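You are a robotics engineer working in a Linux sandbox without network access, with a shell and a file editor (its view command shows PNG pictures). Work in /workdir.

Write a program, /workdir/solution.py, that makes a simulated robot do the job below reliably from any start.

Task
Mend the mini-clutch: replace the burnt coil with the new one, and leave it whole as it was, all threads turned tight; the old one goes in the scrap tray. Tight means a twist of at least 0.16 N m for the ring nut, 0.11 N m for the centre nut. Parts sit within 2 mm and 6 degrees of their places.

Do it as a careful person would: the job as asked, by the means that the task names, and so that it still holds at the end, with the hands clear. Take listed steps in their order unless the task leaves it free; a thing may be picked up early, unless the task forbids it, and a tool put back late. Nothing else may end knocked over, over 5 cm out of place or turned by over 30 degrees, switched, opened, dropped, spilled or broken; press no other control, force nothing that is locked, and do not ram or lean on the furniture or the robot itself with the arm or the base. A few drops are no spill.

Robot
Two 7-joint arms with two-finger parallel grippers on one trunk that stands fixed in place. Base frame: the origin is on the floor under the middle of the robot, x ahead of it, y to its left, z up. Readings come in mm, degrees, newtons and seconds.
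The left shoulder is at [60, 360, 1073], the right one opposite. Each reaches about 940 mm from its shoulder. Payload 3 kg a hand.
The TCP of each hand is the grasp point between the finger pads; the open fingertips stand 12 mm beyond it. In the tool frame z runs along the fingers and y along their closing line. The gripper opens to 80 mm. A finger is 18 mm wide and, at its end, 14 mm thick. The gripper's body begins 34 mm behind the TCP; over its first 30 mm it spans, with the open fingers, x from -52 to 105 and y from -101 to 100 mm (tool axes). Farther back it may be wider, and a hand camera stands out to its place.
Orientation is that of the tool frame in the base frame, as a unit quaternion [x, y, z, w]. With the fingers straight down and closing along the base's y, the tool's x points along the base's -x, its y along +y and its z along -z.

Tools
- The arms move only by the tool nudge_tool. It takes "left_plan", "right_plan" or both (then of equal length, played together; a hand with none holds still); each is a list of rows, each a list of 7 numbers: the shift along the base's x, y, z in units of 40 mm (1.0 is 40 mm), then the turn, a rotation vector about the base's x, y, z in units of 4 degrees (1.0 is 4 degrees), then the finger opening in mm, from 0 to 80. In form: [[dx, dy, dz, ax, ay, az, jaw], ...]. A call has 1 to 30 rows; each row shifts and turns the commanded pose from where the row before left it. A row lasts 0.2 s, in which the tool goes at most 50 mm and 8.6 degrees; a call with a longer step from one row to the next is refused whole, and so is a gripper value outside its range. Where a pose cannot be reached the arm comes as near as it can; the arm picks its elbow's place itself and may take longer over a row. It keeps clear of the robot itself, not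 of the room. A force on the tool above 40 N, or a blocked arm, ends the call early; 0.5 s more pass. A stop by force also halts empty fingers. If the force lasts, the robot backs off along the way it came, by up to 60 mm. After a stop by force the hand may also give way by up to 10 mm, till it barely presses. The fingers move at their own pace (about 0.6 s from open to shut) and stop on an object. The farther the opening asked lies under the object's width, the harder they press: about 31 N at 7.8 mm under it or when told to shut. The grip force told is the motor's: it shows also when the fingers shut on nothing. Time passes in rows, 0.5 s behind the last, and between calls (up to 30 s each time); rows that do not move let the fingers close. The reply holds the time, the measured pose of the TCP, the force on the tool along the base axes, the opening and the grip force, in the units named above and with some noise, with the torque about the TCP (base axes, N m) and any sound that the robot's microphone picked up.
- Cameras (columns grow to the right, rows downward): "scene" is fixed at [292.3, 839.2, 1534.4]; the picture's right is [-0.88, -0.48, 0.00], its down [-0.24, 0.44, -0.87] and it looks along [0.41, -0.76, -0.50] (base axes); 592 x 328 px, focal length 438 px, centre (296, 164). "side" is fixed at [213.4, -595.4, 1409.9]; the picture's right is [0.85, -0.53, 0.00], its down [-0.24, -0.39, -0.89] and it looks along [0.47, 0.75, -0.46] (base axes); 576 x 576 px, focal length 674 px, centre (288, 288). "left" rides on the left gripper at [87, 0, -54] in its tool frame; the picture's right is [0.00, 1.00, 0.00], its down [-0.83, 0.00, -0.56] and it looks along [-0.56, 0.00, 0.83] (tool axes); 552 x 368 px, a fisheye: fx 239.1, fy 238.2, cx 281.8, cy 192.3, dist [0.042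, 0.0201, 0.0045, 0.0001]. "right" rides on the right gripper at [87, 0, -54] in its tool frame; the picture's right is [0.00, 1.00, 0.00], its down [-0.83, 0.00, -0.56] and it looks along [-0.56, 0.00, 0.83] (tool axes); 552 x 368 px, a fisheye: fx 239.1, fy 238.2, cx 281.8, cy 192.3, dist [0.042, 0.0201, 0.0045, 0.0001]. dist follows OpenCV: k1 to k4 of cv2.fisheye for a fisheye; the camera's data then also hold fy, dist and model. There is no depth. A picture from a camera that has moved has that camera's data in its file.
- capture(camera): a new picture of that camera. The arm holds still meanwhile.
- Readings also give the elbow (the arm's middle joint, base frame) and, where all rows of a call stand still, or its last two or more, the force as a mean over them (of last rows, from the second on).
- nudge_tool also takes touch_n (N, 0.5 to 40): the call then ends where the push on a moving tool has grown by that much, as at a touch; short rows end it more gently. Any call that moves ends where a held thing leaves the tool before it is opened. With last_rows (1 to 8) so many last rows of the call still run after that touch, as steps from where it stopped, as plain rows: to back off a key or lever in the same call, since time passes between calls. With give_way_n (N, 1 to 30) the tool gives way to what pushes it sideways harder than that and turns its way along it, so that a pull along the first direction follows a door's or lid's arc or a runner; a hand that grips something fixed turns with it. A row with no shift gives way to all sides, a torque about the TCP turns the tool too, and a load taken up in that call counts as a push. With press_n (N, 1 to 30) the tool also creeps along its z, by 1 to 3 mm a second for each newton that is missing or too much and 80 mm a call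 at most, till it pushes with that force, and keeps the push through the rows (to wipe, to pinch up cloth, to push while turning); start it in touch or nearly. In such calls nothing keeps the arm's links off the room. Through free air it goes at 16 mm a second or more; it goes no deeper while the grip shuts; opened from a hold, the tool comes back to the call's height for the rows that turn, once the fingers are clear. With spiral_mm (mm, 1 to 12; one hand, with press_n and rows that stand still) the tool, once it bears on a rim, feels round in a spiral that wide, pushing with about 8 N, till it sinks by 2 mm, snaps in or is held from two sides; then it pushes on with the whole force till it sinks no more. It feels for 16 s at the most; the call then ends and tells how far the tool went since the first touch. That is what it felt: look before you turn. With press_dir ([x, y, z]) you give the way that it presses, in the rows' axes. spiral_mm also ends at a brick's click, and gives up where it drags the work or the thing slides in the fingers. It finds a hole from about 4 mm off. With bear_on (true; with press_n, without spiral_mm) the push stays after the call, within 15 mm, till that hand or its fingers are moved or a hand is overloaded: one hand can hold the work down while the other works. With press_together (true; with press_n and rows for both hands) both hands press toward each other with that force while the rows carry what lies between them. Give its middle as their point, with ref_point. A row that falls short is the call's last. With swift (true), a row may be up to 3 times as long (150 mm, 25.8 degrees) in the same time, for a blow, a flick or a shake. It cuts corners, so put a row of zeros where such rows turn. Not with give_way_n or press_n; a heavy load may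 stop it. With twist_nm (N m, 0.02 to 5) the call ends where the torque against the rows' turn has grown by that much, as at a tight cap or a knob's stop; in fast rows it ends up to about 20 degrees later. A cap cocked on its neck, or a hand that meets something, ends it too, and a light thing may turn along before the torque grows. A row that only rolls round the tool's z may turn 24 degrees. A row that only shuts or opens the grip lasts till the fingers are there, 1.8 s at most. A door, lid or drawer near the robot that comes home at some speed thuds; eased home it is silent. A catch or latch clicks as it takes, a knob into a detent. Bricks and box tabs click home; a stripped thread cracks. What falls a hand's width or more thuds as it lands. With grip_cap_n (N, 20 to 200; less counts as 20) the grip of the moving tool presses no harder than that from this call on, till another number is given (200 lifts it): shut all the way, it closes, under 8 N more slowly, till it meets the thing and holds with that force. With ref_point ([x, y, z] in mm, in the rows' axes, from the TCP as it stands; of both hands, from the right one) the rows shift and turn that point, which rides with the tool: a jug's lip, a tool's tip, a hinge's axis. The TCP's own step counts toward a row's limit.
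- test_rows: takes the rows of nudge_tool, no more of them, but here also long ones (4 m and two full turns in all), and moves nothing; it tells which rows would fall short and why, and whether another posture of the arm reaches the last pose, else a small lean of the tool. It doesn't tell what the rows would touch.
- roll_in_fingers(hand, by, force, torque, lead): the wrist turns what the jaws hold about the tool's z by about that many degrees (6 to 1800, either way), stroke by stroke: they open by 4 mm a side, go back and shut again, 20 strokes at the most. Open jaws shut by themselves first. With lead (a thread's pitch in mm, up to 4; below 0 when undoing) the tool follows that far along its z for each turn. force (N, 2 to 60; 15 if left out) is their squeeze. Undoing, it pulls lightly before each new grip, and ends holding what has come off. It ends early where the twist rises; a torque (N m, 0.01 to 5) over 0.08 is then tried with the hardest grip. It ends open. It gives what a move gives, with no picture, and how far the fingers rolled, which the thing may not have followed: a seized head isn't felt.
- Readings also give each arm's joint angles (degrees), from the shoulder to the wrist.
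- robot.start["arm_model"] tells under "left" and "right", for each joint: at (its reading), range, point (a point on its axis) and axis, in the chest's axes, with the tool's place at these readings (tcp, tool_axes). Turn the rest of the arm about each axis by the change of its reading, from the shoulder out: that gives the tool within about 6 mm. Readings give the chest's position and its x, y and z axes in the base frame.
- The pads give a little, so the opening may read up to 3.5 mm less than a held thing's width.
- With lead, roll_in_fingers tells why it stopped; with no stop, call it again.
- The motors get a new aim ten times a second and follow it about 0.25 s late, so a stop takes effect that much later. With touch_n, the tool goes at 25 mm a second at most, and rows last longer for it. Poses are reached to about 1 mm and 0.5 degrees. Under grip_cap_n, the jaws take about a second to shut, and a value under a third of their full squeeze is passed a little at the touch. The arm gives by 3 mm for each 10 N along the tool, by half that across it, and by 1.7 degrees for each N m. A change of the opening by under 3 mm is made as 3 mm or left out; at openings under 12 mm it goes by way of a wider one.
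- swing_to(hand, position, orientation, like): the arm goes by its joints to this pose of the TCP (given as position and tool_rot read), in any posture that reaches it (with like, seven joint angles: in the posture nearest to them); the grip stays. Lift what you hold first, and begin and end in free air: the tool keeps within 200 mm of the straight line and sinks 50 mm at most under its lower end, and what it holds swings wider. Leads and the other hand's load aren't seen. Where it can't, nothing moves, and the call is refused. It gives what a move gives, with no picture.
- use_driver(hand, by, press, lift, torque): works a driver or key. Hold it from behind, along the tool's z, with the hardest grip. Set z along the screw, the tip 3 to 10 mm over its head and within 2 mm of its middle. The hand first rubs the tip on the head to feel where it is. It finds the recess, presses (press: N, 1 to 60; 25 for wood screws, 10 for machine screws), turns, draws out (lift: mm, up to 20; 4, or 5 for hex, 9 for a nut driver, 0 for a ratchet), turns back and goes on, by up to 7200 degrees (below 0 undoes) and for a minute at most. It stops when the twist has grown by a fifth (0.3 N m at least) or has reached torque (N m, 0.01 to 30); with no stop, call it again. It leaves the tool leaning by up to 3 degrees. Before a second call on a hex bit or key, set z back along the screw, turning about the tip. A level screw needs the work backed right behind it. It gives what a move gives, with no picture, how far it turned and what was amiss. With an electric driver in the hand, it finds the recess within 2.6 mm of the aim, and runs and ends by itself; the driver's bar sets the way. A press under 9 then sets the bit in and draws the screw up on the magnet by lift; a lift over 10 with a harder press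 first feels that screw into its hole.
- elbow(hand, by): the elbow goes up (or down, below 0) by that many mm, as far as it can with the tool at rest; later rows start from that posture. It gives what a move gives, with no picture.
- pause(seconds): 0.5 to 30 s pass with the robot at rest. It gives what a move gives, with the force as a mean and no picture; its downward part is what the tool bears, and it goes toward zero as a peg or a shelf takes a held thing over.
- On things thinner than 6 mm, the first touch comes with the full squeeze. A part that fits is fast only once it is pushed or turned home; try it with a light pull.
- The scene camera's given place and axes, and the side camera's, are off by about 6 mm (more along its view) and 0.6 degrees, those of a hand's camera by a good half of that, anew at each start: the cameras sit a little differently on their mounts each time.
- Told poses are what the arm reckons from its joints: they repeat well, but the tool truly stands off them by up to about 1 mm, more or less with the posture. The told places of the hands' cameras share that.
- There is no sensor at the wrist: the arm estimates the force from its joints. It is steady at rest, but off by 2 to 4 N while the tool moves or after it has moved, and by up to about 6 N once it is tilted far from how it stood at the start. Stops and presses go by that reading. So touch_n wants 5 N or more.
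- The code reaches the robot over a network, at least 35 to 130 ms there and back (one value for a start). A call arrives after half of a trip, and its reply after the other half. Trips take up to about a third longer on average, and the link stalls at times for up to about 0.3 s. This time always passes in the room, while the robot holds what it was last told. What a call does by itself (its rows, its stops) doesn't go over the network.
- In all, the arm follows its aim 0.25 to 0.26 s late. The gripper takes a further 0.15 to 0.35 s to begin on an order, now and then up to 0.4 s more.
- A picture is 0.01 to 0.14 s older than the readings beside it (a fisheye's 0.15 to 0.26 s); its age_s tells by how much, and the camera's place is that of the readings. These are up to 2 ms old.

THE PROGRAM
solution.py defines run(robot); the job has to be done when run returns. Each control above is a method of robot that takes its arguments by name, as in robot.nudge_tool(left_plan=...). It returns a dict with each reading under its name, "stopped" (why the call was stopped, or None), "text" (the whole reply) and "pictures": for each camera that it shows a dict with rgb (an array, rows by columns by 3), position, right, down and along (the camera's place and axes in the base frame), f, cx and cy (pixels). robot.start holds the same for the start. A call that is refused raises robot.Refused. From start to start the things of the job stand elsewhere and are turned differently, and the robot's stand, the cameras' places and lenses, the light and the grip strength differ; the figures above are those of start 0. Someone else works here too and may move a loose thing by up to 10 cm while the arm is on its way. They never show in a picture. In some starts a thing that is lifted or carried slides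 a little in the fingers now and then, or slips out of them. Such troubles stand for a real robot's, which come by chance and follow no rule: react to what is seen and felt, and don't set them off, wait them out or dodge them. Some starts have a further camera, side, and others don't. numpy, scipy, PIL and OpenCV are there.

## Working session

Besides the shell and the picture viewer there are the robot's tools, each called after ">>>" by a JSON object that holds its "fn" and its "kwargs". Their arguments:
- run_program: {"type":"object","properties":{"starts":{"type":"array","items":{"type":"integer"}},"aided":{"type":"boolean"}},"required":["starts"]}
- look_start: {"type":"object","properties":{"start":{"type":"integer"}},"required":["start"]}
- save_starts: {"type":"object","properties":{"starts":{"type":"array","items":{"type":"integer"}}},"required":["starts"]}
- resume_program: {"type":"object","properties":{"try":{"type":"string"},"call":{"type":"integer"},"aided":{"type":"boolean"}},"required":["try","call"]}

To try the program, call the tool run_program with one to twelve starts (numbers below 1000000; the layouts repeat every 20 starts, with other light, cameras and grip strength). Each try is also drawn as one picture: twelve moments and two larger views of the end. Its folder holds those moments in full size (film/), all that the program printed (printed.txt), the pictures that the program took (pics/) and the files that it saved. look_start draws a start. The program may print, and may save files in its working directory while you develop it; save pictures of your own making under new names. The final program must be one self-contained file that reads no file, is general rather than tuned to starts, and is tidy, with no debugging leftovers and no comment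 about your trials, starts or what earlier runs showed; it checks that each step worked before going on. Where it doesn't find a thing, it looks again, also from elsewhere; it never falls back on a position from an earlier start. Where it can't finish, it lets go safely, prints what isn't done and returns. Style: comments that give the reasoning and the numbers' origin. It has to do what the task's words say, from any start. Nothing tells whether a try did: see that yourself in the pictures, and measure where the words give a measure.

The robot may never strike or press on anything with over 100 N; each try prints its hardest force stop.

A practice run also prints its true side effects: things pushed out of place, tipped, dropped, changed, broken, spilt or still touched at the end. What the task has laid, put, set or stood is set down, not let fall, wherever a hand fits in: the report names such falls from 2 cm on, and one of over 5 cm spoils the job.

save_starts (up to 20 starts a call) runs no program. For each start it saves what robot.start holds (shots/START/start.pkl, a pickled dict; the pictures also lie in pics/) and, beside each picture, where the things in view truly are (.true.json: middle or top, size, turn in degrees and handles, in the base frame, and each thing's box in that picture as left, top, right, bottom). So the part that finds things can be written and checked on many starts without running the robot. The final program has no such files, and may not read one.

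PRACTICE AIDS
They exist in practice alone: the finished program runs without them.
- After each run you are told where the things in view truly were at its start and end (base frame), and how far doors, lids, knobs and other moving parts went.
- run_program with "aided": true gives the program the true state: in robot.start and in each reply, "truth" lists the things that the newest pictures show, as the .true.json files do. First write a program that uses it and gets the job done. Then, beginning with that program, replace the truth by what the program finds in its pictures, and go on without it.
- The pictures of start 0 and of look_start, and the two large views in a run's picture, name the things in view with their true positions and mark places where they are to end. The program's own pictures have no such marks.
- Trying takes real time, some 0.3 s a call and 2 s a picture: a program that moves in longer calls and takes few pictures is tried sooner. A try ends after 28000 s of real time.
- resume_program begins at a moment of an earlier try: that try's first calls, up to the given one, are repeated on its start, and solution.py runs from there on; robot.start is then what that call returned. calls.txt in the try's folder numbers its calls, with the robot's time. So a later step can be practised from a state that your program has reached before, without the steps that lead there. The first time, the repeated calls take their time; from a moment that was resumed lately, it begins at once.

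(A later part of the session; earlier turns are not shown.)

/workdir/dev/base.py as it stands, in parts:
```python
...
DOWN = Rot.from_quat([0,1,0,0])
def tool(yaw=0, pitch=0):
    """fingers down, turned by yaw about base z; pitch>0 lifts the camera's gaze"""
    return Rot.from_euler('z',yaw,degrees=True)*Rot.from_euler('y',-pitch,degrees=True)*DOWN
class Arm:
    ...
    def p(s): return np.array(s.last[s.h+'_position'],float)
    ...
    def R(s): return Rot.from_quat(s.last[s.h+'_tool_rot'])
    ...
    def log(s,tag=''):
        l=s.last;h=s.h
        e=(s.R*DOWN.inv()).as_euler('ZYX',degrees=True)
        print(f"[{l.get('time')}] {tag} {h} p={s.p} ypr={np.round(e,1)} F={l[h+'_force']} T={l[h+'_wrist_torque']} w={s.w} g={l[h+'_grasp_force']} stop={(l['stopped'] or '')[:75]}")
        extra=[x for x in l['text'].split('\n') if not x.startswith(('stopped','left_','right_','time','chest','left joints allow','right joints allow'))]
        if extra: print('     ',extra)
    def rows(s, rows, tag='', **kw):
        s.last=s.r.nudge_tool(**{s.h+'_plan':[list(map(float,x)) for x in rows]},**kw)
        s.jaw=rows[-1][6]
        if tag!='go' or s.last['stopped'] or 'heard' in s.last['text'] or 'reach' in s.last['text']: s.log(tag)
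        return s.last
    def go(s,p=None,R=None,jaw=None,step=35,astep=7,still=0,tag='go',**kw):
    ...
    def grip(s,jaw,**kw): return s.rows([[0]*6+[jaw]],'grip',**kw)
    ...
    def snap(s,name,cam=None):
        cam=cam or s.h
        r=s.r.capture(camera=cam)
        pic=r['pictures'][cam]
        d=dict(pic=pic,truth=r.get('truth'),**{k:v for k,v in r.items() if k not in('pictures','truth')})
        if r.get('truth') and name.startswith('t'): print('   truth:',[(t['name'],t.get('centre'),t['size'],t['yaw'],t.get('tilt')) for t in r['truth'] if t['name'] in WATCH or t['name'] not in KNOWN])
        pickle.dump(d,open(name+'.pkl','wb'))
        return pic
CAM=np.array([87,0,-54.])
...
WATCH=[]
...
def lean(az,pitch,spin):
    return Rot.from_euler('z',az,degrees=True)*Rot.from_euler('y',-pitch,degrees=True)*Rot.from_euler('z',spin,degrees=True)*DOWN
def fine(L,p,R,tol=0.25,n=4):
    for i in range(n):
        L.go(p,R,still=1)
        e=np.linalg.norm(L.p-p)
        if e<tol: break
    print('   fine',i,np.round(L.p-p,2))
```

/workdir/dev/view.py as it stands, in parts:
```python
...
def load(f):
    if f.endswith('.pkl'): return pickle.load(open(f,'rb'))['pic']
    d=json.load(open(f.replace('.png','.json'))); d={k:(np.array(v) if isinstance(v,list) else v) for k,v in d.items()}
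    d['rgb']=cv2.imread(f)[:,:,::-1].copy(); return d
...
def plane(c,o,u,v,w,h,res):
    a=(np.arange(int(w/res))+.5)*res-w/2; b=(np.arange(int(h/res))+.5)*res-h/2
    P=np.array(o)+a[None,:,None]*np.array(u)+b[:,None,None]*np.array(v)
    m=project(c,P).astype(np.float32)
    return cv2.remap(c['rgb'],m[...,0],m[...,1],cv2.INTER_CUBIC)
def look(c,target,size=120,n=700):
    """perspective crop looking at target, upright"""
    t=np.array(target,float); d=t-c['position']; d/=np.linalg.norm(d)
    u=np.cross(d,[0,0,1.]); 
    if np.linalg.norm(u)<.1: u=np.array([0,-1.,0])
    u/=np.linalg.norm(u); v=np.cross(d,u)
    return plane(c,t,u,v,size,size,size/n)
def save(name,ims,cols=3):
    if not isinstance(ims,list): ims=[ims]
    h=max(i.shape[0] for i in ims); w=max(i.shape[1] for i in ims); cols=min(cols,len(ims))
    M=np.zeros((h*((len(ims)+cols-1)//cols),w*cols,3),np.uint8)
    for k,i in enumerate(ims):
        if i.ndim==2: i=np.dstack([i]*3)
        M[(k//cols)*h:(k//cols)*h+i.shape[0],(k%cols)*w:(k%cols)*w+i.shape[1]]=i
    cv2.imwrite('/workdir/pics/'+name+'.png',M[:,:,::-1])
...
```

```bash
cd /workdir; sed -i "s/t\['size'\],t\['yaw'\],t.get('tilt')) for t in r\['truth'\] if t\['name'\] in WATCH or t\['name'\] not in KNOWN/t.get('yaw'),t.get('tilt')) for t in r['truth'] if t['name'] in WATCH/" dev/base.py; tail -2 runs/011_start2/calls.txt; python3 - <<'EOF'
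import sys; sys.path.insert(0,'/workdir/dev')
from view import *
d='/workdir/runs/011_start2/'
ims=[load(d+n+'.pkl')['rgb'] for n in('tlean0','lean1','tcoilgrip','tcoilup')]
ims+=[look(load(d+'leanS2.pkl'),[680,90,1030],330,368),look(load(d+'leanS2.pkl'),[715,90,1010],130,368)]
save('a',ims,3)
EOF
```

```text
273 527.6 s nudge_tool
274 527.7 s capture
```

View /workdir/pics/a.png

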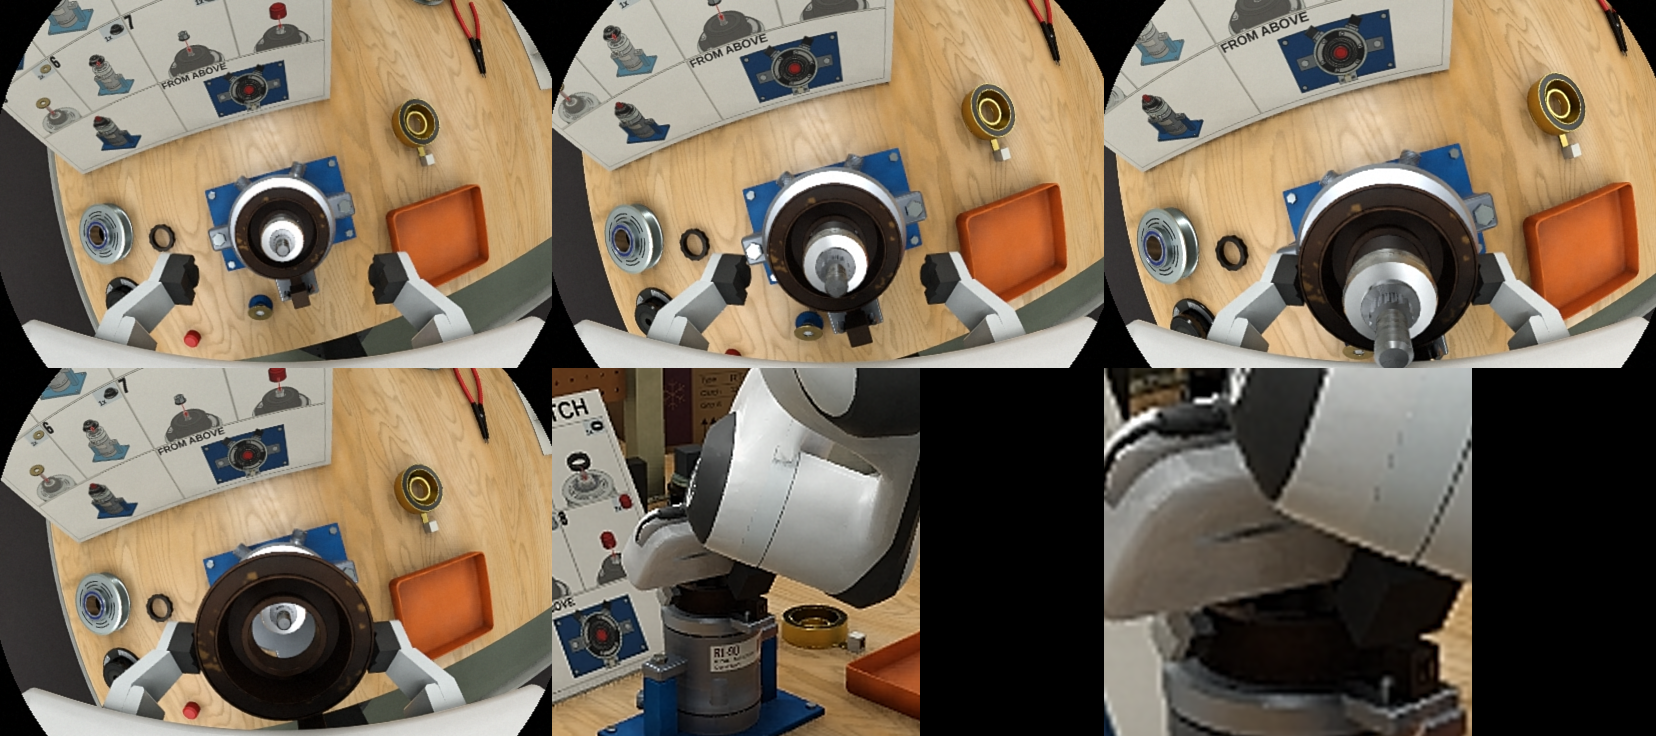

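```bash
cd /workdir; ls runs/011_start2/film; python3 - <<'EOF'
import sys; sys.path.insert(0,'/workdir/dev')
from view import *
d='/workdir/runs/011_start2/'
c=load(d+'leanS2.pkl'); print(c['position'],load(d+'leanC.pkl')['position'])
ims=[look(load(d+'leanS2.pkl'),[700,90,1010],300,560),look(load(d+'leanS.pkl'),[700,90,1100],300,560),look(load(d+'leanC.pkl'),[700,90,1100],400,560)]
save('a',ims,3)
EOF
```

```text
00_445s.png
01_445s.png
02_469s.png
03_469s.png
04_469s.png
05_494s.png
06_494s.png
07_503s.png
08_503s.png
09_503s.png
10_528s.png
11_528s.png
[-159.3  932.1 1453.4] [ 298.9  589.9 1713.3]
```

View /workdir/pics/a.png

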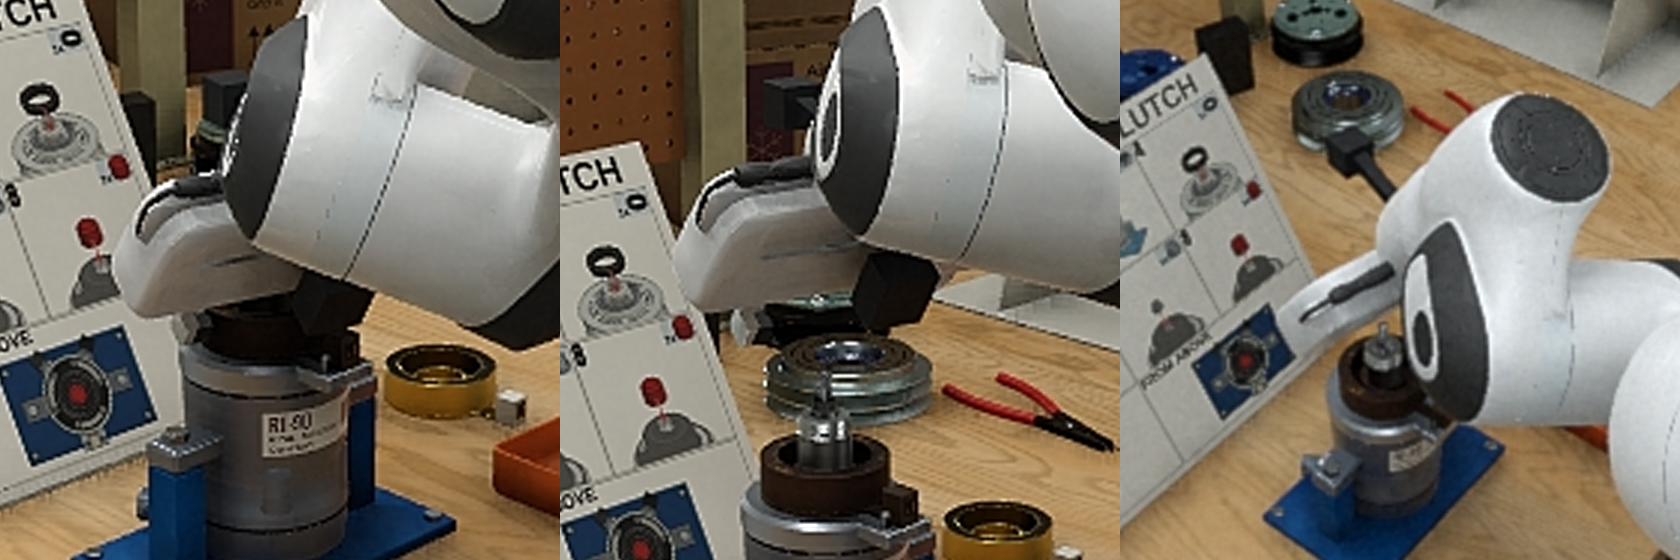

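```bash
cd /workdir; cat > dev/e10.py <<'EOF'
def run(robot):
    L=Arm(robot,'left'); R=Arm(robot,'right')
    L.go([500,100,1200],tool(),still=1)
    Rr=lean(90,56,0)
    R.go([500,-250,1280]); R.go(np.array([500,-150,1255])-Rr.apply(CAM)*np.array([1,1,1])+[0,-40,0],Rr,still=1); R.log(); R.snap('h0')
    L.go(R=tool(-90),still=1); R.snap('h1'); 
    L.go(R=tool(-90),jaw=0,still=4); R.snap('h2')
    L.go(R=tool(90),jaw=40,still=4,astep=20) if False else None
EOF
cat dev/base.py dev/e10.py > solution.py
```

```text
(no output)
```

>>> {"fn": "run_program", "kwargs": {"starts": [3], "aided": true}}

```text
start 3: the program ran to its end; ended at 12 s after 8 calls; force stops 0; side effects: none; picture: runs/012_start3/film.png
truly, at the start (base frame, mm): new coil middle [767.0, -63.0, 852.0], turned -81.0 degrees; six-rib pulley middle [720.0, 90.0, 992.0], turned -90.0 degrees; clutch plate middle [720.0, 90.0, 1013.0], turned -90.0 degrees; dust cap middle [720.0, 90.0, 1036.0], turned -90.0 degrees; burnt coil middle [705.0, 90.0, 982.0], turned -90.0 degrees; scrap top [615.0, -140.0, 844.0], turned -90.0 degrees; scrap tray middle [615.0, -140.0, 855.0], turned -90.0 degrees
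truly, at the end (base frame, mm): new coil middle [767.0, -63.0, 852.0], turned -81.0 degrees; six-rib pulley middle [720.0, 90.0, 992.0], turned -90.0 degrees; clutch plate middle [720.0, 90.0, 1013.0], turned -90.0 degrees; dust cap middle [720.0, 90.0, 1036.0], turned -90.0 degrees; burnt coil middle [705.0, 90.0, 982.0], turned -90.0 degrees; scrap top [615.0, -140.0, 844.0], turned -90.0 degrees; scrap tray middle [615.0, -140.0, 855.0], turned -90.0 degrees
[6.6]  right p=[ 500.5  -96.8 1298. ] ypr=[ 90.1 -56.1  -0.1] F=[-0.7, -0.2, -0.3] T=[0.19, -0.16, -0.24] w=80.0 g=0.1 stop=
```

```bash
cd /workdir; python3 - <<'EOF'
import sys; sys.path.insert(0,'/workdir/dev')
from view import *
d='/workdir/runs/012_start3/'
ims=[]
for n in ('h0','h1','h2'):
    c=load(d+n+'.pkl')
    im=plane(c,[500,100,1270],[1,0,0],[0,0,-1],260,220,0.42).copy()
    for x in range(-120,121,20):
        u=int((x+130)/.42); cv2.line(im,(u,0),(u,600),(0,255,0),1); cv2.putText(im,str(x),(u+2,12),0,.4,(255,0,0))
    for z in range(-20,180,20):
        v=int((180-z)/.42); cv2.line(im,(0,v),(700,v),(0,255,0),1); cv2.putText(im,str(z),(2,v-2),0,.4,(255,0,0))
    ims.append(im)
print(c['position'])
save('a',ims,3)
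EOF
```

```text
[ 500.2 -189.8 1256.1]
```

View /workdir/pics/a.png

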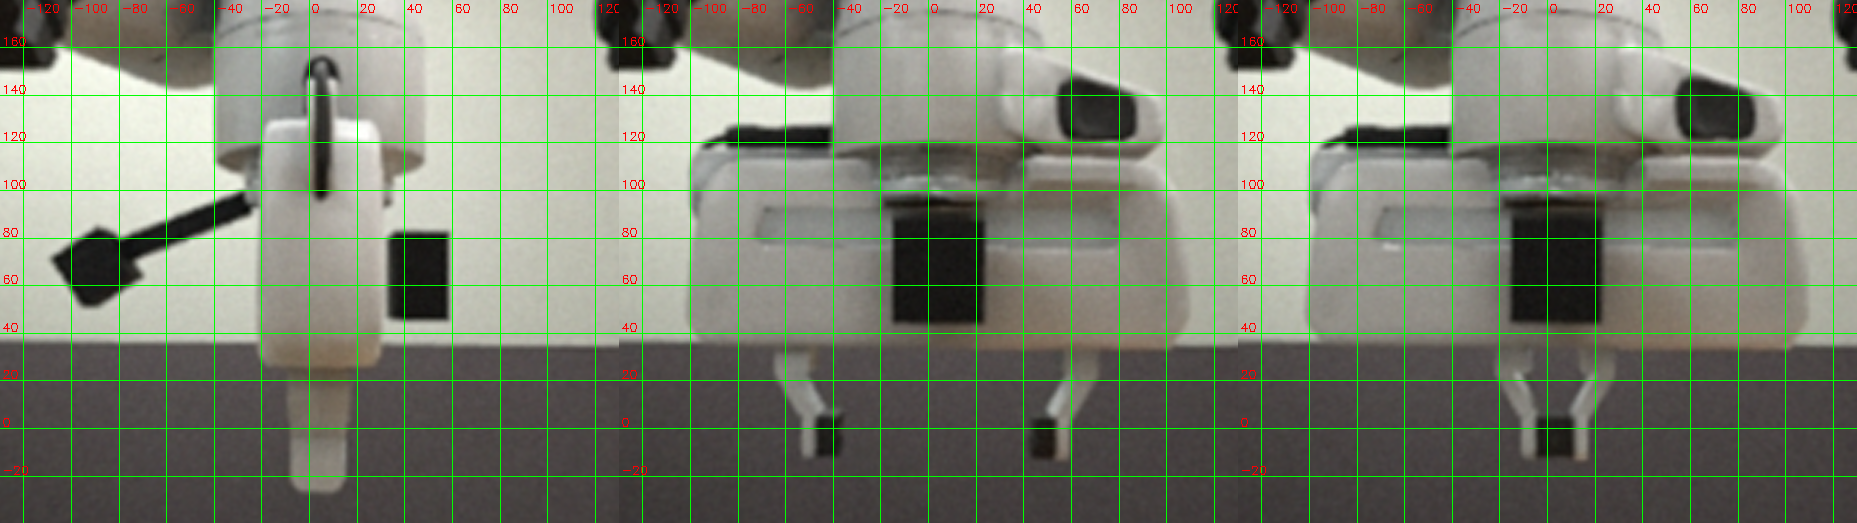

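```bash
cd /workdir; cat > dev/e11.py <<'EOF'
def T(r,name):
    for t in r['truth']:
        if t['name']==name: return t
def run(robot):
    L=Arm(robot,'left'); C=np.array([720,90.]); L.jaw=0; Rt=Arm(robot,'right')
    WATCH[:]=['burnt coil','new coil']
    L.go([628,-140,890],still=1)
    L.go([628,-140,855],step=3,touch_n=5,tag='set'); L.grip(80); L.go(L.p+[0,0,60]); L.snap('tcoiltray1')
    R=lean(-15,34,180); z=R.apply([0,0,1]); G=np.array([*C,980])-12*z
    L.go([*L.p[:2],1080]); L.go(G+[0,0,90],R,still=1); L.snap('bare0'); L.go(G+[0,0,35],R,still=1); L.snap('bare1')
    L.go(G+[-50,0,50],R,still=1); L.snap('bare2');L.go(G+[0,0,90],R,still=1)
    L.go([600,330,1100],R)
    # right arm
    Rt.last=L.last
    Rt.rows([[0,0,0,0,0,5,80]]*9,'flip')
    az=23; R2=lean(az,32,180); z2=R2.apply([0,0,1])
    a=np.radians(3); N=np.array([783,-143])+15*np.array([np.cos(a),np.sin(a)])
    G2=np.array([*N,850])-12*z2
    Rt.go(G2+[0,0,150],R2,still=1); Rt.snap('tnew0'); Rt.go(G2+[0,0,40],R2,still=1); Rt.snap('new1')
    fine(Rt,G2+[0,0,25],R2); Rt.go(G2,R2,step=4,touch_n=6,tag='down',still=1)
    if Rt.last['stopped']: return
    Rt.grip(0,grip_cap_n=60); Rt.go(Rt.p+[0,0,70],still=1,tag='lift'); Rt.snap('tnewheld')
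    R3=lean(20,32,180); G3=np.array([580,C[1]-55,850])-12*R3.apply([0,0,1])
    Rt.go([700,-150,930]); Rt.go(G3+[0,0,70],R3); Rt.go(G3+[0,0,10],R3,still=1); Rt.go(G3-[0,0,6],step=3,touch_n=5,tag='set'); Rt.grip(80)
    Rt.go(Rt.p+[0,0,60]); Rt.snap('tnewput'); Rt.go([520,-300,1200])
    L.last=Rt.last
    G4=np.array([580,C[1]-55,850])-12*z
    L.go(G4+[-20,0,230],R); L.go(G4+[-20,0,80],R); L.go(G4+[0,0,40],R,still=1); L.snap('tnew2'); fine(L,G4+[0,0,25],R)
    L.go(G4,R,step=4,touch_n=6,tag='down',still=1)
    if L.last['stopped']: return
    L.grip(0); L.go(L.p+[0,0,30],still=1,tag='lift'); L.snap('tnewheld2')
    L.go(G4+[-20,0,80]); L.go(G4+[-20,0,220]); L.go(G+[0,0,85]); fine(L,G+[0,0,52],R); L.snap('tins0')
    L.go(G+[0,0,-4],R,step=3,touch_n=6,tag='insert'); L.snap('tins1')
EOF
cat dev/base.py dev/e11.py > solution.py
```

```text
(no output)
```

>>> {"fn": "resume_program", "kwargs": {"try": "runs/011_start2", "call": 274, "aided": true}}

```text
start 2: the program ran to its end; ended at 597 s after 57 calls; force stops 0; side effects: cl coil is still touched; picture: runs/013_start2/film.png
truly, at the start (base frame, mm): new coil middle [783.0, -143.0, 852.0], turned -87.0 degrees; six-rib pulley middle [720.0, 90.0, 992.0], turned -90.0 degrees; clutch plate middle [720.0, 90.0, 1013.0], turned -90.0 degrees; dust cap middle [720.0, 90.0, 1036.0], turned -90.0 degrees; burnt coil middle [705.0, 90.0, 982.0], turned -90.0 degrees; scrap top [615.0, -140.0, 844.0], turned -90.0 degrees; scrap tray middle [615.0, -140.0, 855.0], turned -90.0 degrees; leaflet middle [961.0, 188.0, 973.0], turned -90.0 degrees
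truly, at the end (base frame, mm): new coil middle [705.0, 90.0, 1027.0], turned -91.0 degrees; six-rib pulley middle [760.0, 369.0, 856.0], turned -90.0 degrees; gap shim middle [591.0, 156.0, 860.0], turned -91.0 degrees; clutch plate middle [640.0, 380.0, 853.0], turned -90.0 degrees; ring nut middle [730.0, 271.0, 845.0], turned -118.0 degrees; centre nut middle [641.0, 270.0, 845.0], turned -120.0 degrees; dust cap middle [561.0, 280.0, 849.0], turned -90.0 degrees; burnt coil middle [619.0, -140.0, 856.0], turned -100.0 degrees; scrap top [615.0, -140.0, 844.0], turned -90.0 degrees; leaflet middle [961.0, 188.0, 973.0], turned -90.0 degrees; scrap tray middle [615.0, -140.0, 855.0], turned -90.0 degrees
truly, parts that move: spare ring pliers grip turns from 0 (shut) to 9 (open) degrees: -0 at the start, -0 to -0 on the way, -0 at the end
64.8] ypr=[155.   33.9  -0. ] F=[-2.4, 0.7, -1.1] T=[-0.26, -0.21, 0.14] w=80.0 g=0.0 stop=
   truth: [('new coil', [783.0, -143.0, 852.0], -87.0, 0), ('burnt coil', [619.0, -140.0, 856.0], -100.0, 0)]
[546.0] flip right p=[ 518.5 -307.5 1223.2] ypr=[-179.8    0.1   -0.1] F=[2.5, -0.4, 0.0] T=[0.08, 0.23, -0.08] w=80.0 g=0.0 stop=
   truth: [('new coil', [783.0, -143.0, 852.0], -87.0, 0), ('burnt coil', [619.0, -140.0, 856.0], -100.0, 0)]
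   fine 3 [-0.53 -0.2   0.22]
[556.8] down right p=[ 792.5 -145.2  860.4] ypr=[-157.1   32.    -0. ] F=[-1.1, -2.5, 1.2] T=[0.26, -0.1, 0.28] w=80.0 g=0.0 stop=
[558.5] grip right p=[ 792.6 -145.5  860.3] ypr=[-156.6   32.     0.1] F=[-1.8, -1.8, -0.3] T=[0.15, -0.26, 0.2] w=72.2 g=36.6 stop=
[559.6] lift right p=[ 792.9 -144.8  929.7] ypr=[-156.6   31.9    0.1] F=[-0.5, -3.1, -4.7] T=[0.33, -0.1, 0.22] w=72.2 g=37.1 stop=
   truth: [('new coil', [783.0, -141.0, 921.0], -87.0, 0), ('burnt coil', [619.0, -140.0, 856.0], -100.0, 0)]
[566.0] set right p=[574.4  33.7 860.8] ypr=[-160.3   32.2    0. ] F=[-0.2, -1.5, -2.5] T=[0.19, -0.13, 0.18] w=72.2 g=37.6 stop=stopped in row 6 (right hand): the force on the tool changed by as much as 
[567.1] grip right p=[574.5  33.7 860.9] ypr=[-160.3   32.2    0. ] F=[-0.4, -2.0, 0.6] T=[0.2, -0.02, 0.2] w=80.0 g=0.0 stop=
   truth: [('new coil', [564.0, 37.0, 852.0], -91.0, 0), ('burnt coil', [619.0, -140.0, 856.0], -100.0, 0)]
   truth: [('new coil', [564.0, 37.0, 852.0], -91.0, 0), ('burnt coil', [619.0, -140.0, 856.0], -100.0, 0)]
   fine 3 [ 0.38 -0.64 -0.65]
[584.2] down left p=[572.8  37.1 859.9] ypr=[164.4  34.1  -0.6] F=[-2.0, 0.9, 1.5] T=[-0.14, -0.05, 0.05] w=80.0 g=0.0 stop=
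[585.9] grip left p=[572.8  37.1 859.8] ypr=[164.3  34.   -0.7] F=[-1.9, 0.3, 1.1] T=[-0.12, 0.02, 0.07] w=72.8 g=36.4 stop=
[586.8] lift left p=[573.1  37.1 889.8] ypr=[164.4  34.1  -0.7] F=[-1.9, 0.8, -6.1] T=[-0.02, -0.35, -0.07] w=72.8 g=37.4 stop=
   truth: [('new coil', [563.0, 36.0, 882.0], -92.0, 0), ('burnt coil', [619.0, -140.0, 856.0], -100.0, 0)]
   fine 3 [-0.22  0.06 -0.35]
   truth: [('new coil', [703.0, 90.0, 1034.0], -91.0, 1), ('burnt coil', [619.0, -140.0, 856.0], -100.0, 0)]
[596.5] insert left p=[ 714.3   91.4 1035.1] ypr=[165.   34.1  -0. ] F=[-0.6, 0.2, -5.2] T=[-0.06, -0.19, -0.06] w=72.8 g=36.7 stop=stopped in row 5 (left hand): the force on the tool changed by as much as w
   truth: [('new coil', [705.0, 90.0, 1027.0], -91.0, 1), ('burnt coil', [619.0, -140.0, 856.0], -100.0, 0)]
```

```bash
cd /workdir; tail -1 runs/013_start2/calls.txt; cat > dev/e12.py <<'EOF'
def pick(L,xy,z,open_to,cap=60,R=None):
    R=R or tool()
    L.go([*L.p[:2],max(L.p[2],1090)]); L.go([*xy,1090],R); L.go([*xy,z+40],R,jaw=open_to,still=2); fine(L,np.array([*xy,z+15]),R,n=2)
    L.go([*xy,z],R,step=4,touch_n=6,tag='down',still=1); L.grip(0,grip_cap_n=cap); L.go(L.p+[0,0,30],still=1,tag='lift')
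def run(robot):
    L=Arm(robot,'left'); C=np.array([720,90.]); L.jaw=0
    WATCH[:]=['new coil']
    R=lean(-15,34,180); z=R.apply([0,0,1]); G=np.array([*C,980])-12*z
    for i in range(4):
        L.go(np.array([*L.p[:2],G[2]-4]),step=3,touch_n=9,tag='insert'); L.snap(f'tins{i}')
        if L.p[2]<G[2]+1.5: break
    else: return
    L.grip(80); L.go(L.p+[0,0,100]); L.snap('tcoilin'); L.go([*C,1100],lean(0,0,180)); L.rows([[0,0,0,0,0,5,80]]*9,'flip')
    WATCH[:]=['six-rib pulley']
    pick(L,[759.9,369.6],878.3,66); L.snap('tpulheld')
    L.go([*L.p[:2],1100]); L.go([*C,1100]); fine(L,np.array([*C,1070]),tool()); L.snap('tpul0')
    for i in range(4):
        L.go(np.array([*L.p[:2],1009]),step=3,touch_n=9,tag='insert'); L.snap(f'tpul{i+1}')
        if L.p[2]<1014.5: break
    else: return
    L.grip(66); L.go(L.p+[0,0,60]); L.snap('tpulin')
    WATCH[:]=['ring nut']
    pick(L,[730,271],853.5,55,30); L.snap('tringheld')
    L.go([*L.p[:2],1100]); L.go([*C,1100]); L.go([*C,1065],tool(80)); fine(L,np.array([*C,1038]),tool(80)); L.snap('tring0')
    L.go(np.array([*L.p[:2],1022]),step=2,touch_n=5,tag='insert'); L.snap(f'tring1')
EOF
cat dev/base.py dev/e12.py > solution.py
```

```text
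331 596.5 s capture
```

>>> {"fn": "resume_program", "kwargs": {"try": "runs/013_start2", "call": 331, "aided": true}}

```text
start 2: the program ran to its end; ended at 636 s after 35 calls; force stops 0; side effects: none; picture: runs/014_start2/film.png
truly, at the start (base frame, mm): new coil middle [783.0, -143.0, 852.0], turned -87.0 degrees; six-rib pulley middle [720.0, 90.0, 992.0], turned -90.0 degrees; clutch plate middle [720.0, 90.0, 1013.0], turned -90.0 degrees; dust cap middle [720.0, 90.0, 1036.0], turned -90.0 degrees; burnt coil middle [705.0, 90.0, 982.0], turned -90.0 degrees; scrap top [615.0, -140.0, 844.0], turned -90.0 degrees; scrap tray middle [615.0, -140.0, 855.0], turned -90.0 degrees; leaflet middle [961.0, 188.0, 973.0], turned -90.0 degrees
truly, at the end (base frame, mm): new coil middle [705.0, 90.0, 982.0], turned -91.0 degrees; six-rib pulley middle [809.0, 293.0, 856.0], turned -90.0 degrees; gap shim middle [591.0, 156.0, 860.0], turned -91.0 degrees; clutch plate middle [640.0, 380.0, 853.0], turned -90.0 degrees; ring nut middle [730.0, 271.0, 845.0], turned -118.0 degrees; centre nut middle [641.0, 270.0, 845.0], turned -120.0 degrees; dust cap middle [561.0, 280.0, 849.0], turned -90.0 degrees; burnt coil middle [619.0, -140.0, 856.0], turned -100.0 degrees; scrap top [615.0, -140.0, 844.0], turned -90.0 degrees; leaflet middle [961.0, 188.0, 973.0], turned -90.0 degrees; scrap tray middle [615.0, -140.0, 855.0], turned -90.0 degrees
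truly, parts that move: spare ring pliers grip turns from 0 (shut) to 9 (open) degrees: -0 at the start, -0 to -0 on the way, -0 at the end
7.0 stop=stopped in row 15 (left hand): the force on the tool changed by as much as 
   truth: [('new coil', [705.0, 90.0, 991.0], -91.0, 1)]
[601.6] insert left p=[714.3  91.5 993.2] ypr=[165.   33.6  -0.1] F=[-0.7, 2.4, -4.5] T=[-0.07, -0.23, -0.15] w=72.8 g=36.9 stop=stopped in row 4 (left hand): the force on the tool changed by as much as w
   truth: [('new coil', [705.0, 90.0, 985.0], -91.0, 1)]
[602.9] insert left p=[714.5  91.4 989.8] ypr=[164.8  33.9  -0.3] F=[1.4, 1.6, 1.3] T=[0.09, -0.26, 0.09] w=72.8 g=37.1 stop=
   truth: [('new coil', [705.0, 90.0, 982.0], -91.0, 0)]
[604.5] grip left p=[714.7  91.2 990.2] ypr=[164.9  33.9  -0.4] F=[-2.8, 1.3, -0.5] T=[-0.12, -0.2, -0.17] w=80.0 g=0.0 stop=
   truth: [('new coil', [705.0, 90.0, 982.0], -91.0, 0)]
[610.1] flip left p=[ 720.3   90.  1099.5] ypr=[0.7 0.2 0. ] F=[0.7, -0.8, -0.2] T=[0.09, -0.07, 0.09] w=80.0 g=0.0 stop=
   fine 1 [-0.4 -0.1  0.2]
[618.8] down left p=[760.1 369.8 877.9] ypr=[ 0.1  0.2 -0.2] F=[-1.3, -0.6, 3.9] T=[-0.01, -0.11, -0.01] w=66.0 g=0.0 stop=
[620.4] grip left p=[760.1 369.8 878. ] ypr=[ 0.1  0.2 -0.2] F=[-1.3, -0.6, 3.8] T=[-0.01, -0.11, -0.02] w=0.0 g=28.8 stop=
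[621.3] lift left p=[759.8 369.7 908.5] ypr=[ 0.1  0.1 -0.2] F=[-0.9, -0.7, -1.2] T=[0.02, -0.17, 0.03] w=0.0 g=29.2 stop=
   truth: [('six-rib pulley', [809.0, 293.0, 856.0], -90.0, 0)]
   fine 3 [0.2 0.7 0. ]
   truth: [('six-rib pulley', [809.0, 293.0, 856.0], -90.0, 0)]
[631.8] insert left p=[ 720.3   90.5 1054.4] ypr=[0.2 0.2 0.1] F=[-0.3, 0.7, 1.9] T=[-0.22, -0.21, 0.08] w=0.0 g=28.5 stop=stopped in row 9 (left hand): the force on the tool changed by as much as w
   truth: [('six-rib pulley', [809.0, 293.0, 856.0], -90.0, 0)]
[633.2] insert left p=[ 720.1   90.3 1054.4] ypr=[ 0.2 -0.1 -0. ] F=[-0.8, 1.0, 1.0] T=[-0.25, -0.2, 0.11] w=0.0 g=28.9 stop=stopped in row 4 (left hand): the force on the tool changed by as much as w
   truth: [('six-rib pulley', [809.0, 293.0, 856.0], -90.0, 0)]
[634.5] insert left p=[ 720.    90.5 1054.4] ypr=[ 0.2 -0.1 -0. ] F=[-0.6, 1.1, 0.9] T=[-0.21, -0.19, 0.07] w=0.0 g=28.9 stop=stopped in row 4 (left hand): the force on the tool changed by as much as w
   truth: [('six-rib pulley', [809.0, 293.0, 856.0], -90.0, 0)]
[635.9] insert left p=[ 719.9   90.4 1054.4] ypr=[ 0.2 -0.1 -0. ] F=[-0.3, 0.9, 1.0] T=[-0.2, -0.1, 0.03] w=0.0 g=28.7 stop=stopped in row 4 (left hand): the force on the tool changed by as much as w
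   truth: [('six-rib pulley', [809.0, 293.0, 856.0], -90.0, 0)]
```

```bash
cd /workdir; tail -1 runs/014_start2/calls.txt; python3 - <<'EOF'
s=open('dev/e12.py').read()
a=s.index("    WATCH[:]=['new coil']"); b=s.index("    WATCH[:]=['six-rib")
s=s[:a]+s[b:]
s=s.replace("[759.9,369.6],878.3","[809,293.3],878.3")
open('dev/e12.py','w').write(s)
EOF
cat dev/base.py dev/e12.py > solution.py
```

```text
366 636.0 s capture
```

>>> {"fn": "resume_program", "kwargs": {"try": "runs/014_start2", "call": 366, "aided": true}}

```text
start 2: the program ran to its end; ended at 684 s after 39 calls; force stops 0; side effects: cl ring nut is still touched; picture: runs/015_start2/film.png
truly, at the start (base frame, mm): new coil middle [783.0, -143.0, 852.0], turned -87.0 degrees; six-rib pulley middle [720.0, 90.0, 992.0], turned -90.0 degrees; clutch plate middle [720.0, 90.0, 1013.0], turned -90.0 degrees; dust cap middle [720.0, 90.0, 1036.0], turned -90.0 degrees; burnt coil middle [705.0, 90.0, 982.0], turned -90.0 degrees; scrap top [615.0, -140.0, 844.0], turned -90.0 degrees; scrap tray middle [615.0, -140.0, 855.0], turned -90.0 degrees; leaflet middle [961.0, 188.0, 973.0], turned -90.0 degrees
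truly, at the end (base frame, mm): new coil middle [705.0, 90.0, 982.0], turned -91.0 degrees; six-rib pulley middle [720.0, 90.0, 992.0], turned -90.0 degrees; gap shim middle [591.0, 156.0, 860.0], turned -91.0 degrees; clutch plate middle [640.0, 380.0, 853.0], turned -90.0 degrees; ring nut middle [720.0, 90.0, 1022.0], turned -37.0 degrees; centre nut middle [641.0, 270.0, 845.0], turned -120.0 degrees; dust cap middle [561.0, 280.0, 849.0], turned -90.0 degrees; burnt coil middle [619.0, -140.0, 856.0], turned -100.0 degrees; scrap top [615.0, -140.0, 844.0], turned -90.0 degrees; leaflet middle [961.0, 188.0, 973.0], turned -90.0 degrees; scrap tray middle [615.0, -140.0, 855.0], turned -90.0 degrees
   fine 1 [ 0.1 -0.4 -0.4]
[644.8] down left p=[809.1 293.2 878.4] ypr=[0.5 0.3 0.1] F=[0.9, -0.6, 2.1] T=[-0.09, 0.05, -0.03] w=65.5 g=0.2 stop=
[646.4] grip left p=[809.1 293.2 878.4] ypr=[0.5 0.3 0. ] F=[0.4, 0.3, 1.6] T=[0.15, 0.04, -0.04] w=50.8 g=37.2 stop=
[647.4] lift left p=[809.2 293.5 907.7] ypr=[0.5 0.3 0.1] F=[-0.2, -0.4, -6.6] T=[0.06, -0.06, -0.04] w=50.8 g=37.2 stop=
   truth: [('six-rib pulley', [809.0, 293.0, 886.0], -90.0, 0)]
   fine 2 [0. 0. 0.]
   truth: [('six-rib pulley', [720.0, 90.0, 1048.0], -90.0, 0)]
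[659.4] insert left p=[ 720.1   90.5 1013.4] ypr=[ 0.2 -0.1 -0. ] F=[-0.7, 0.1, -3.4] T=[-0.02, -0.03, 0.07] w=50.8 g=36.9 stop=stopped in row 21 (left hand): the force on the tool changed by as much as 
   truth: [('six-rib pulley', [720.0, 90.0, 992.0], -90.0, 0)]
[660.4] grip left p=[ 719.9   89.7 1013.5] ypr=[ 0.3  0.1 -0.3] F=[0.0, 1.3, 0.4] T=[-0.1, 0.06, 0.04] w=65.8 g=0.1 stop=
   truth: [('six-rib pulley', [720.0, 90.0, 992.0], -90.0, 0)]
   fine 1 [ 0.1  0.1 -0.5]
[669.7] down left p=[730.3 271.9 856.4] ypr=[-0.3  0.3  0.1] F=[-0.7, 1.5, -1.4] T=[-0.05, -0.08, -0.1] w=54.8 g=0.2 stop=stopped in row 5 (left hand): the force on the tool changed by as much as w
[671.1] grip left p=[730.3 271.8 856.4] ypr=[-0.3  0.3 -0. ] F=[-0.9, 0.8, -1.0] T=[-0.04, -0.09, -0.13] w=41.0 g=28.7 stop=
[672.0] lift left p=[730.2 271.6 886.1] ypr=[-0.3  0.2  0.1] F=[-1.6, 0.9, -0.7] T=[-0.08, -0.23, 0.06] w=41.0 g=28.5 stop=
   truth: [('ring nut', [730.0, 271.0, 874.0], -118.0, 0)]
   fine 3 [0.3 0.3 0.1]
   truth: [('ring nut', [720.0, 90.0, 1026.0], -37.0, 0)]
[684.2] insert left p=[ 720.1   90.2 1033.9] ypr=[80.2 -0.1  0.2] F=[0.2, -0.1, 1.5] T=[-0.03, 0.06, 0.12] w=41.0 g=28.2 stop=stopped in row 4 (left hand): the force on the tool changed by as much as w
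   truth: [('ring nut', [720.0, 90.0, 1022.0], -37.0, 0)]
```

```bash
cd /workdir; tail -1 runs/015_start2/calls.txt; cat > dev/e13.py <<'EOF'
def run(robot):
    L=Arm(robot,'left'); C=np.array([720,90.]); L.jaw=0
    WATCH[:]=['ring nut']
    L.rows([[0,0,0,0,0,0,0]]*4,'press',press_n=5)
    for i in range(10):
        L.rows([[0,0,-1.5/360*16/40,0,0,-4,0]]*18,'on',twist_nm=0.35)
        st=L.last['stopped']
        L.rows([[0]*7]*2,'rest')
        L.snap(f'tring{i}')
        if st: break
        L.grip(52)
        L.rows([[0,0,0,0,0,6,52]]*12,'back')
        if i==2: L.go(L.p-[0,0,2.5])
        L.grip(0,grip_cap_n=60)
    for i in range(4):
        L.rows([[0,0,0,0,0,-0.5,0]]*1+[[0]*7]*2,'more')
    L.snap('tringend')
EOF
cat dev/base.py dev/e13.py > solution.py
```

```text
405 684.2 s capture
```

>>> {"fn": "resume_program", "kwargs": {"try": "runs/015_start2", "call": 405, "aided": true}}

```text
start 2: the program ran to its end; ended at 754 s after 40 calls; force stops 0; side effects: cl pulley is still touched; cl ring nut is still touched; picture: runs/016_start2/film.png
truly, at the start (base frame, mm): new coil middle [783.0, -143.0, 852.0], turned -87.0 degrees; six-rib pulley middle [720.0, 90.0, 992.0], turned -90.0 degrees; clutch plate middle [720.0, 90.0, 1013.0], turned -90.0 degrees; dust cap middle [720.0, 90.0, 1036.0], turned -90.0 degrees; burnt coil middle [705.0, 90.0, 982.0], turned -90.0 degrees; scrap top [615.0, -140.0, 844.0], turned -90.0 degrees; scrap tray middle [615.0, -140.0, 855.0], turned -90.0 degrees; leaflet middle [961.0, 188.0, 973.0], turned -90.0 degrees
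truly, at the end (base frame, mm): new coil middle [705.0, 90.0, 982.0], turned -91.0 degrees; six-rib pulley middle [720.0, 90.0, 992.0], turned -91.0 degrees; gap shim middle [591.0, 156.0, 860.0], turned -91.0 degrees; clutch plate middle [640.0, 380.0, 853.0], turned -90.0 degrees; ring nut middle [720.0, 90.0, 1015.0], turned 165.0 degrees; centre nut middle [641.0, 270.0, 845.0], turned -120.0 degrees; dust cap middle [561.0, 280.0, 849.0], turned -90.0 degrees; burnt coil middle [619.0, -140.0, 856.0], turned -100.0 degrees; scrap top [615.0, -140.0, 844.0], turned -90.0 degrees; leaflet middle [961.0, 188.0, 973.0], turned -90.0 degrees; scrap tray middle [615.0, -140.0, 855.0], turned -90.0 degrees
-0.1, -0.14] w=52.0 g=0.0 stop=
[721.5] grip left p=[ 719.9   89.8 1023.7] ypr=[79.9 -0.2  0. ] F=[0.0, -0.7, 1.3] T=[-0.06, -0.07, -0.06] w=41.0 g=36.6 stop=
[726.9] on left p=[ 720.4   90.1 1022.4] ypr=[151.8  -0.1   0. ] F=[-1.4, -0.2, 0.6] T=[0.09, -0.07, 0.14] w=41.0 g=37.1 stop=
[727.9] rest left p=[ 720.4   90.1 1022.4] ypr=[151.9  -0.1   0. ] F=[-1.4, 0.0, 0.7] T=[0.08, -0.09, 0.07] w=41.0 g=36.7 stop=
   truth: [('ring nut', [720.0, 90.0, 1017.0], -110.0, 0)]
[728.9] grip left p=[ 720.4   90.1 1022.4] ypr=[151.9  -0.1   0. ] F=[-1.5, -0.1, 0.6] T=[0.09, -0.11, 0.1] w=52.0 g=0.0 stop=
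[731.8] back left p=[ 720.8   90.  1022. ] ypr=[80.7 -0.2  0. ] F=[1.3, 0.0, 0.8] T=[0.07, 0.13, 0.03] w=52.0 g=0.1 stop=
[733.3] grip left p=[ 720.1   90.4 1022.1] ypr=[80.2 -0.2  0.1] F=[-2.2, 2.2, 0.9] T=[0.11, 0.08, 0.03] w=41.0 g=36.8 stop=
[737.9] on left p=[ 720.1   90.5 1021. ] ypr=[151.6  -0.2   0.1] F=[0.5, -0.4, 2.4] T=[0.01, -0.02, -0.03] w=41.0 g=36.9 stop=
[738.9] rest left p=[ 720.1   90.5 1021. ] ypr=[151.6  -0.2   0.1] F=[0.2, -0.3, 2.9] T=[0.01, 0.0, -0.05] w=41.0 g=36.7 stop=
   truth: [('ring nut', [720.0, 90.0, 1016.0], -38.0, 0)]
[739.9] grip left p=[ 720.3   90.  1019.9] ypr=[152.2  -0.2   0.1] F=[0.5, -0.1, -0.1] T=[-0.03, 0.03, -0.01] w=52.0 g=0.1 stop=
[743.0] back left p=[ 720.4   89.6 1019.9] ypr=[80.3 -0.3 -0.1] F=[-0.2, 0.3, 0.5] T=[-0.04, 0.02, -0.2] w=52.0 g=0.2 stop=
[744.7] grip left p=[ 720.    89.9 1021. ] ypr=[80.2 -0.2 -0.1] F=[0.1, 0.4, 2.9] T=[-0.04, 0.05, -0.18] w=41.0 g=36.8 stop=
[748.3] on left p=[ 720.    90.9 1020.4] ypr=[-69.4  -0.2  -0. ] F=[-0.1, -0.2, 0.8] T=[0.16, -0.06, 0.05] w=41.0 g=37.3 stop=stopped in row 10 (left hand): the torque grew by the amount asked; the com
[749.3] rest left p=[ 720.    90.9 1020.4] ypr=[-69.4  -0.2  -0. ] F=[-0.1, -0.3, 0.6] T=[0.16, -0.06, 0.05] w=41.0 g=36.7 stop=
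   truth: [('ring nut', [720.0, 90.0, 1015.0], 173.0, 0)]
[750.6] more left p=[ 720.    90.9 1020.4] ypr=[-71.4  -0.2  -0. ] F=[-0.4, -0.6, 0.8] T=[0.13, -0.09, -0.01] w=41.0 g=37.1 stop=
[751.7] more left p=[ 720.1   90.9 1020.4] ypr=[-73.5  -0.2  -0. ] F=[-1.0, -0.3, 0.6] T=[0.16, -0.21, -0.01] w=41.0 g=36.8 stop=
[752.9] more left p=[ 720.1   90.9 1020.3] ypr=[-75.2  -0.2  -0. ] F=[0.0, -0.1, 0.7] T=[0.14, -0.13, -0.05] w=41.0 g=36.8 stop=
[754.3] more left p=[ 720.1   90.9 1020.3] ypr=[-77.2  -0.1   0.1] F=[0.0, 0.0, 0.9] T=[0.09, -0.14, -0.01] w=41.0 g=36.8 stop=
   truth: [('ring nut', [720.0, 90.0, 1015.0], 165.0, 0)]
```

```bash
cd /workdir; tail -1 runs/016_start2/calls.txt; head -14 runs/016_start2/printed.txt | cut -c1-150; cat > dev/e14.py <<'EOF'
def run(robot):
    L=Arm(robot,'left'); C=np.array([720,90.]); L.jaw=0
    WATCH[:]=['ring nut']
    z=1024.5
    for i in range(3):
        L.grip(52); L.go([*C,z]); 
        y=(L.R*DOWN.inv()).as_euler('ZYX',degrees=True)[0]; y=y-360 if y>110 else y
        L.rows([[0,0,0,0,0,(80-y)/12/4,52]]*12,'go'); L.go([*C,z],still=1)
        L.grip(0,grip_cap_n=30)
        out=[];done=False
        for k in range(28):
            L.rows([[0,0,-1.5/360*10/40,0,0,-2.5,0]],'go')
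            y=(L.R*DOWN.inv()).as_euler('ZYX',degrees=True)[0]
            t=L.last['left_wrist_torque'][2]
            out.append((round(float(y),1),t,L.w))
            if t>0.45 or L.last['stopped']: done=True; break
        print(out); L.snap(f'tring{i}')
        z-=1.17
        if done: break
    for i in range(8):
        L.rows([[0,0,0,0,0,-0.5,0]]*1+[[0]*7]*1,'more'); 
        if i%2: L.snap('tringend')
EOF
cat dev/base.py dev/e14.py > solution.py
```

```text
445 754.4 s capture
[685.6] press left p=[ 720.3   90.2 1033.8] ypr=[80.  -0.1  0.2] F=[-0.4, 0.3, 4.7] T=[-0.01, 0.09, 0.11] w=41.0 g=28.3 stop=
[689.8] on left p=[ 720.2   90.4 1032.5] ypr=[152.1  -0.2   0.1] F=[1.7, -0.5, 4.8] T=[-0.1, 0.11, 0.02] w=41.0 g=27.8 stop=
[690.8] rest left p=[ 720.2   90.4 1032.5] ypr=[152.   -0.1   0. ] F=[0.9, 0.2, 4.9] T=[-0.11, 0.11, 0.03] w=41.0 g=28.3 stop=
   truth: [('ring nut', [720.0, 90.0, 1021.0], 35.0, 0)]
[692.4] grip left p=[ 720.1   90.4 1032.4] ypr=[152.   -0.2   0.1] F=[1.2, 0.2, 1.2] T=[-0.12, 0.1, -0.01] w=52.0 g=0.0 stop=
[695.4] back left p=[ 720.3   90.1 1029.4] ypr=[80.5  0.   0.2] F=[0.8, 1.6, 0.8] T=[-0.26, 0.02, 0.0] w=52.0 g=0.1 stop=
[697.1] grip left p=[ 720.3   90.4 1029.5] ypr=[80.  -0.3  0. ] F=[0.1, 0.8, 0.7] T=[-0.2, 0.03, 0.06] w=40.5 g=36.7 stop=
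[701.3] on left p=[ 720.1   90.3 1028.4] ypr=[151.8  -0.3  -0.1] F=[-3.8, 2.2, 0.5] T=[-0.21, -0.22, -0.1] w=40.5 g=37.1 stop=
[702.2] rest left p=[ 720.1   90.3 1028.4] ypr=[151.8  -0.4  -0.1] F=[-3.5, 2.3, 0.4] T=[-0.2, -0.21, -0.1] w=40.5 g=37.4 stop=
   truth: [('ring nut', [720.0, 90.0, 1020.0], 106.0, 0)]
[703.3] grip left p=[ 720.2   90.2 1028.4] ypr=[152.3  -0.4  -0.1] F=[-0.3, 0.2, 0.3] T=[-0.22, -0.21, -0.07] w=51.5 g=0.0 stop=
[706.4] back left p=[ 719.8   89.6 1028.1] ypr=[80.3 -0.3  0.4] F=[0.4, 0.4, 0.1] T=[-0.08, 0.16, -0.02] w=51.5 g=0.1 stop=
[708.1] grip left p=[ 720.    90.  1028.5] ypr=[80.2 -0.3  0.2] F=[0.2, 0.7, 0.7] T=[-0.13, 0.12, -0.09] w=41.0 g=37.2 stop=
[713.9] on left p=[ 720.3   90.3 1027.1] ypr=[152.1  -0.1   0.1] F=[-0.4, 0.7, 3.1] T=[-0.26, -0.1, 0.08] w=41.0 g=36.8 stop=
```

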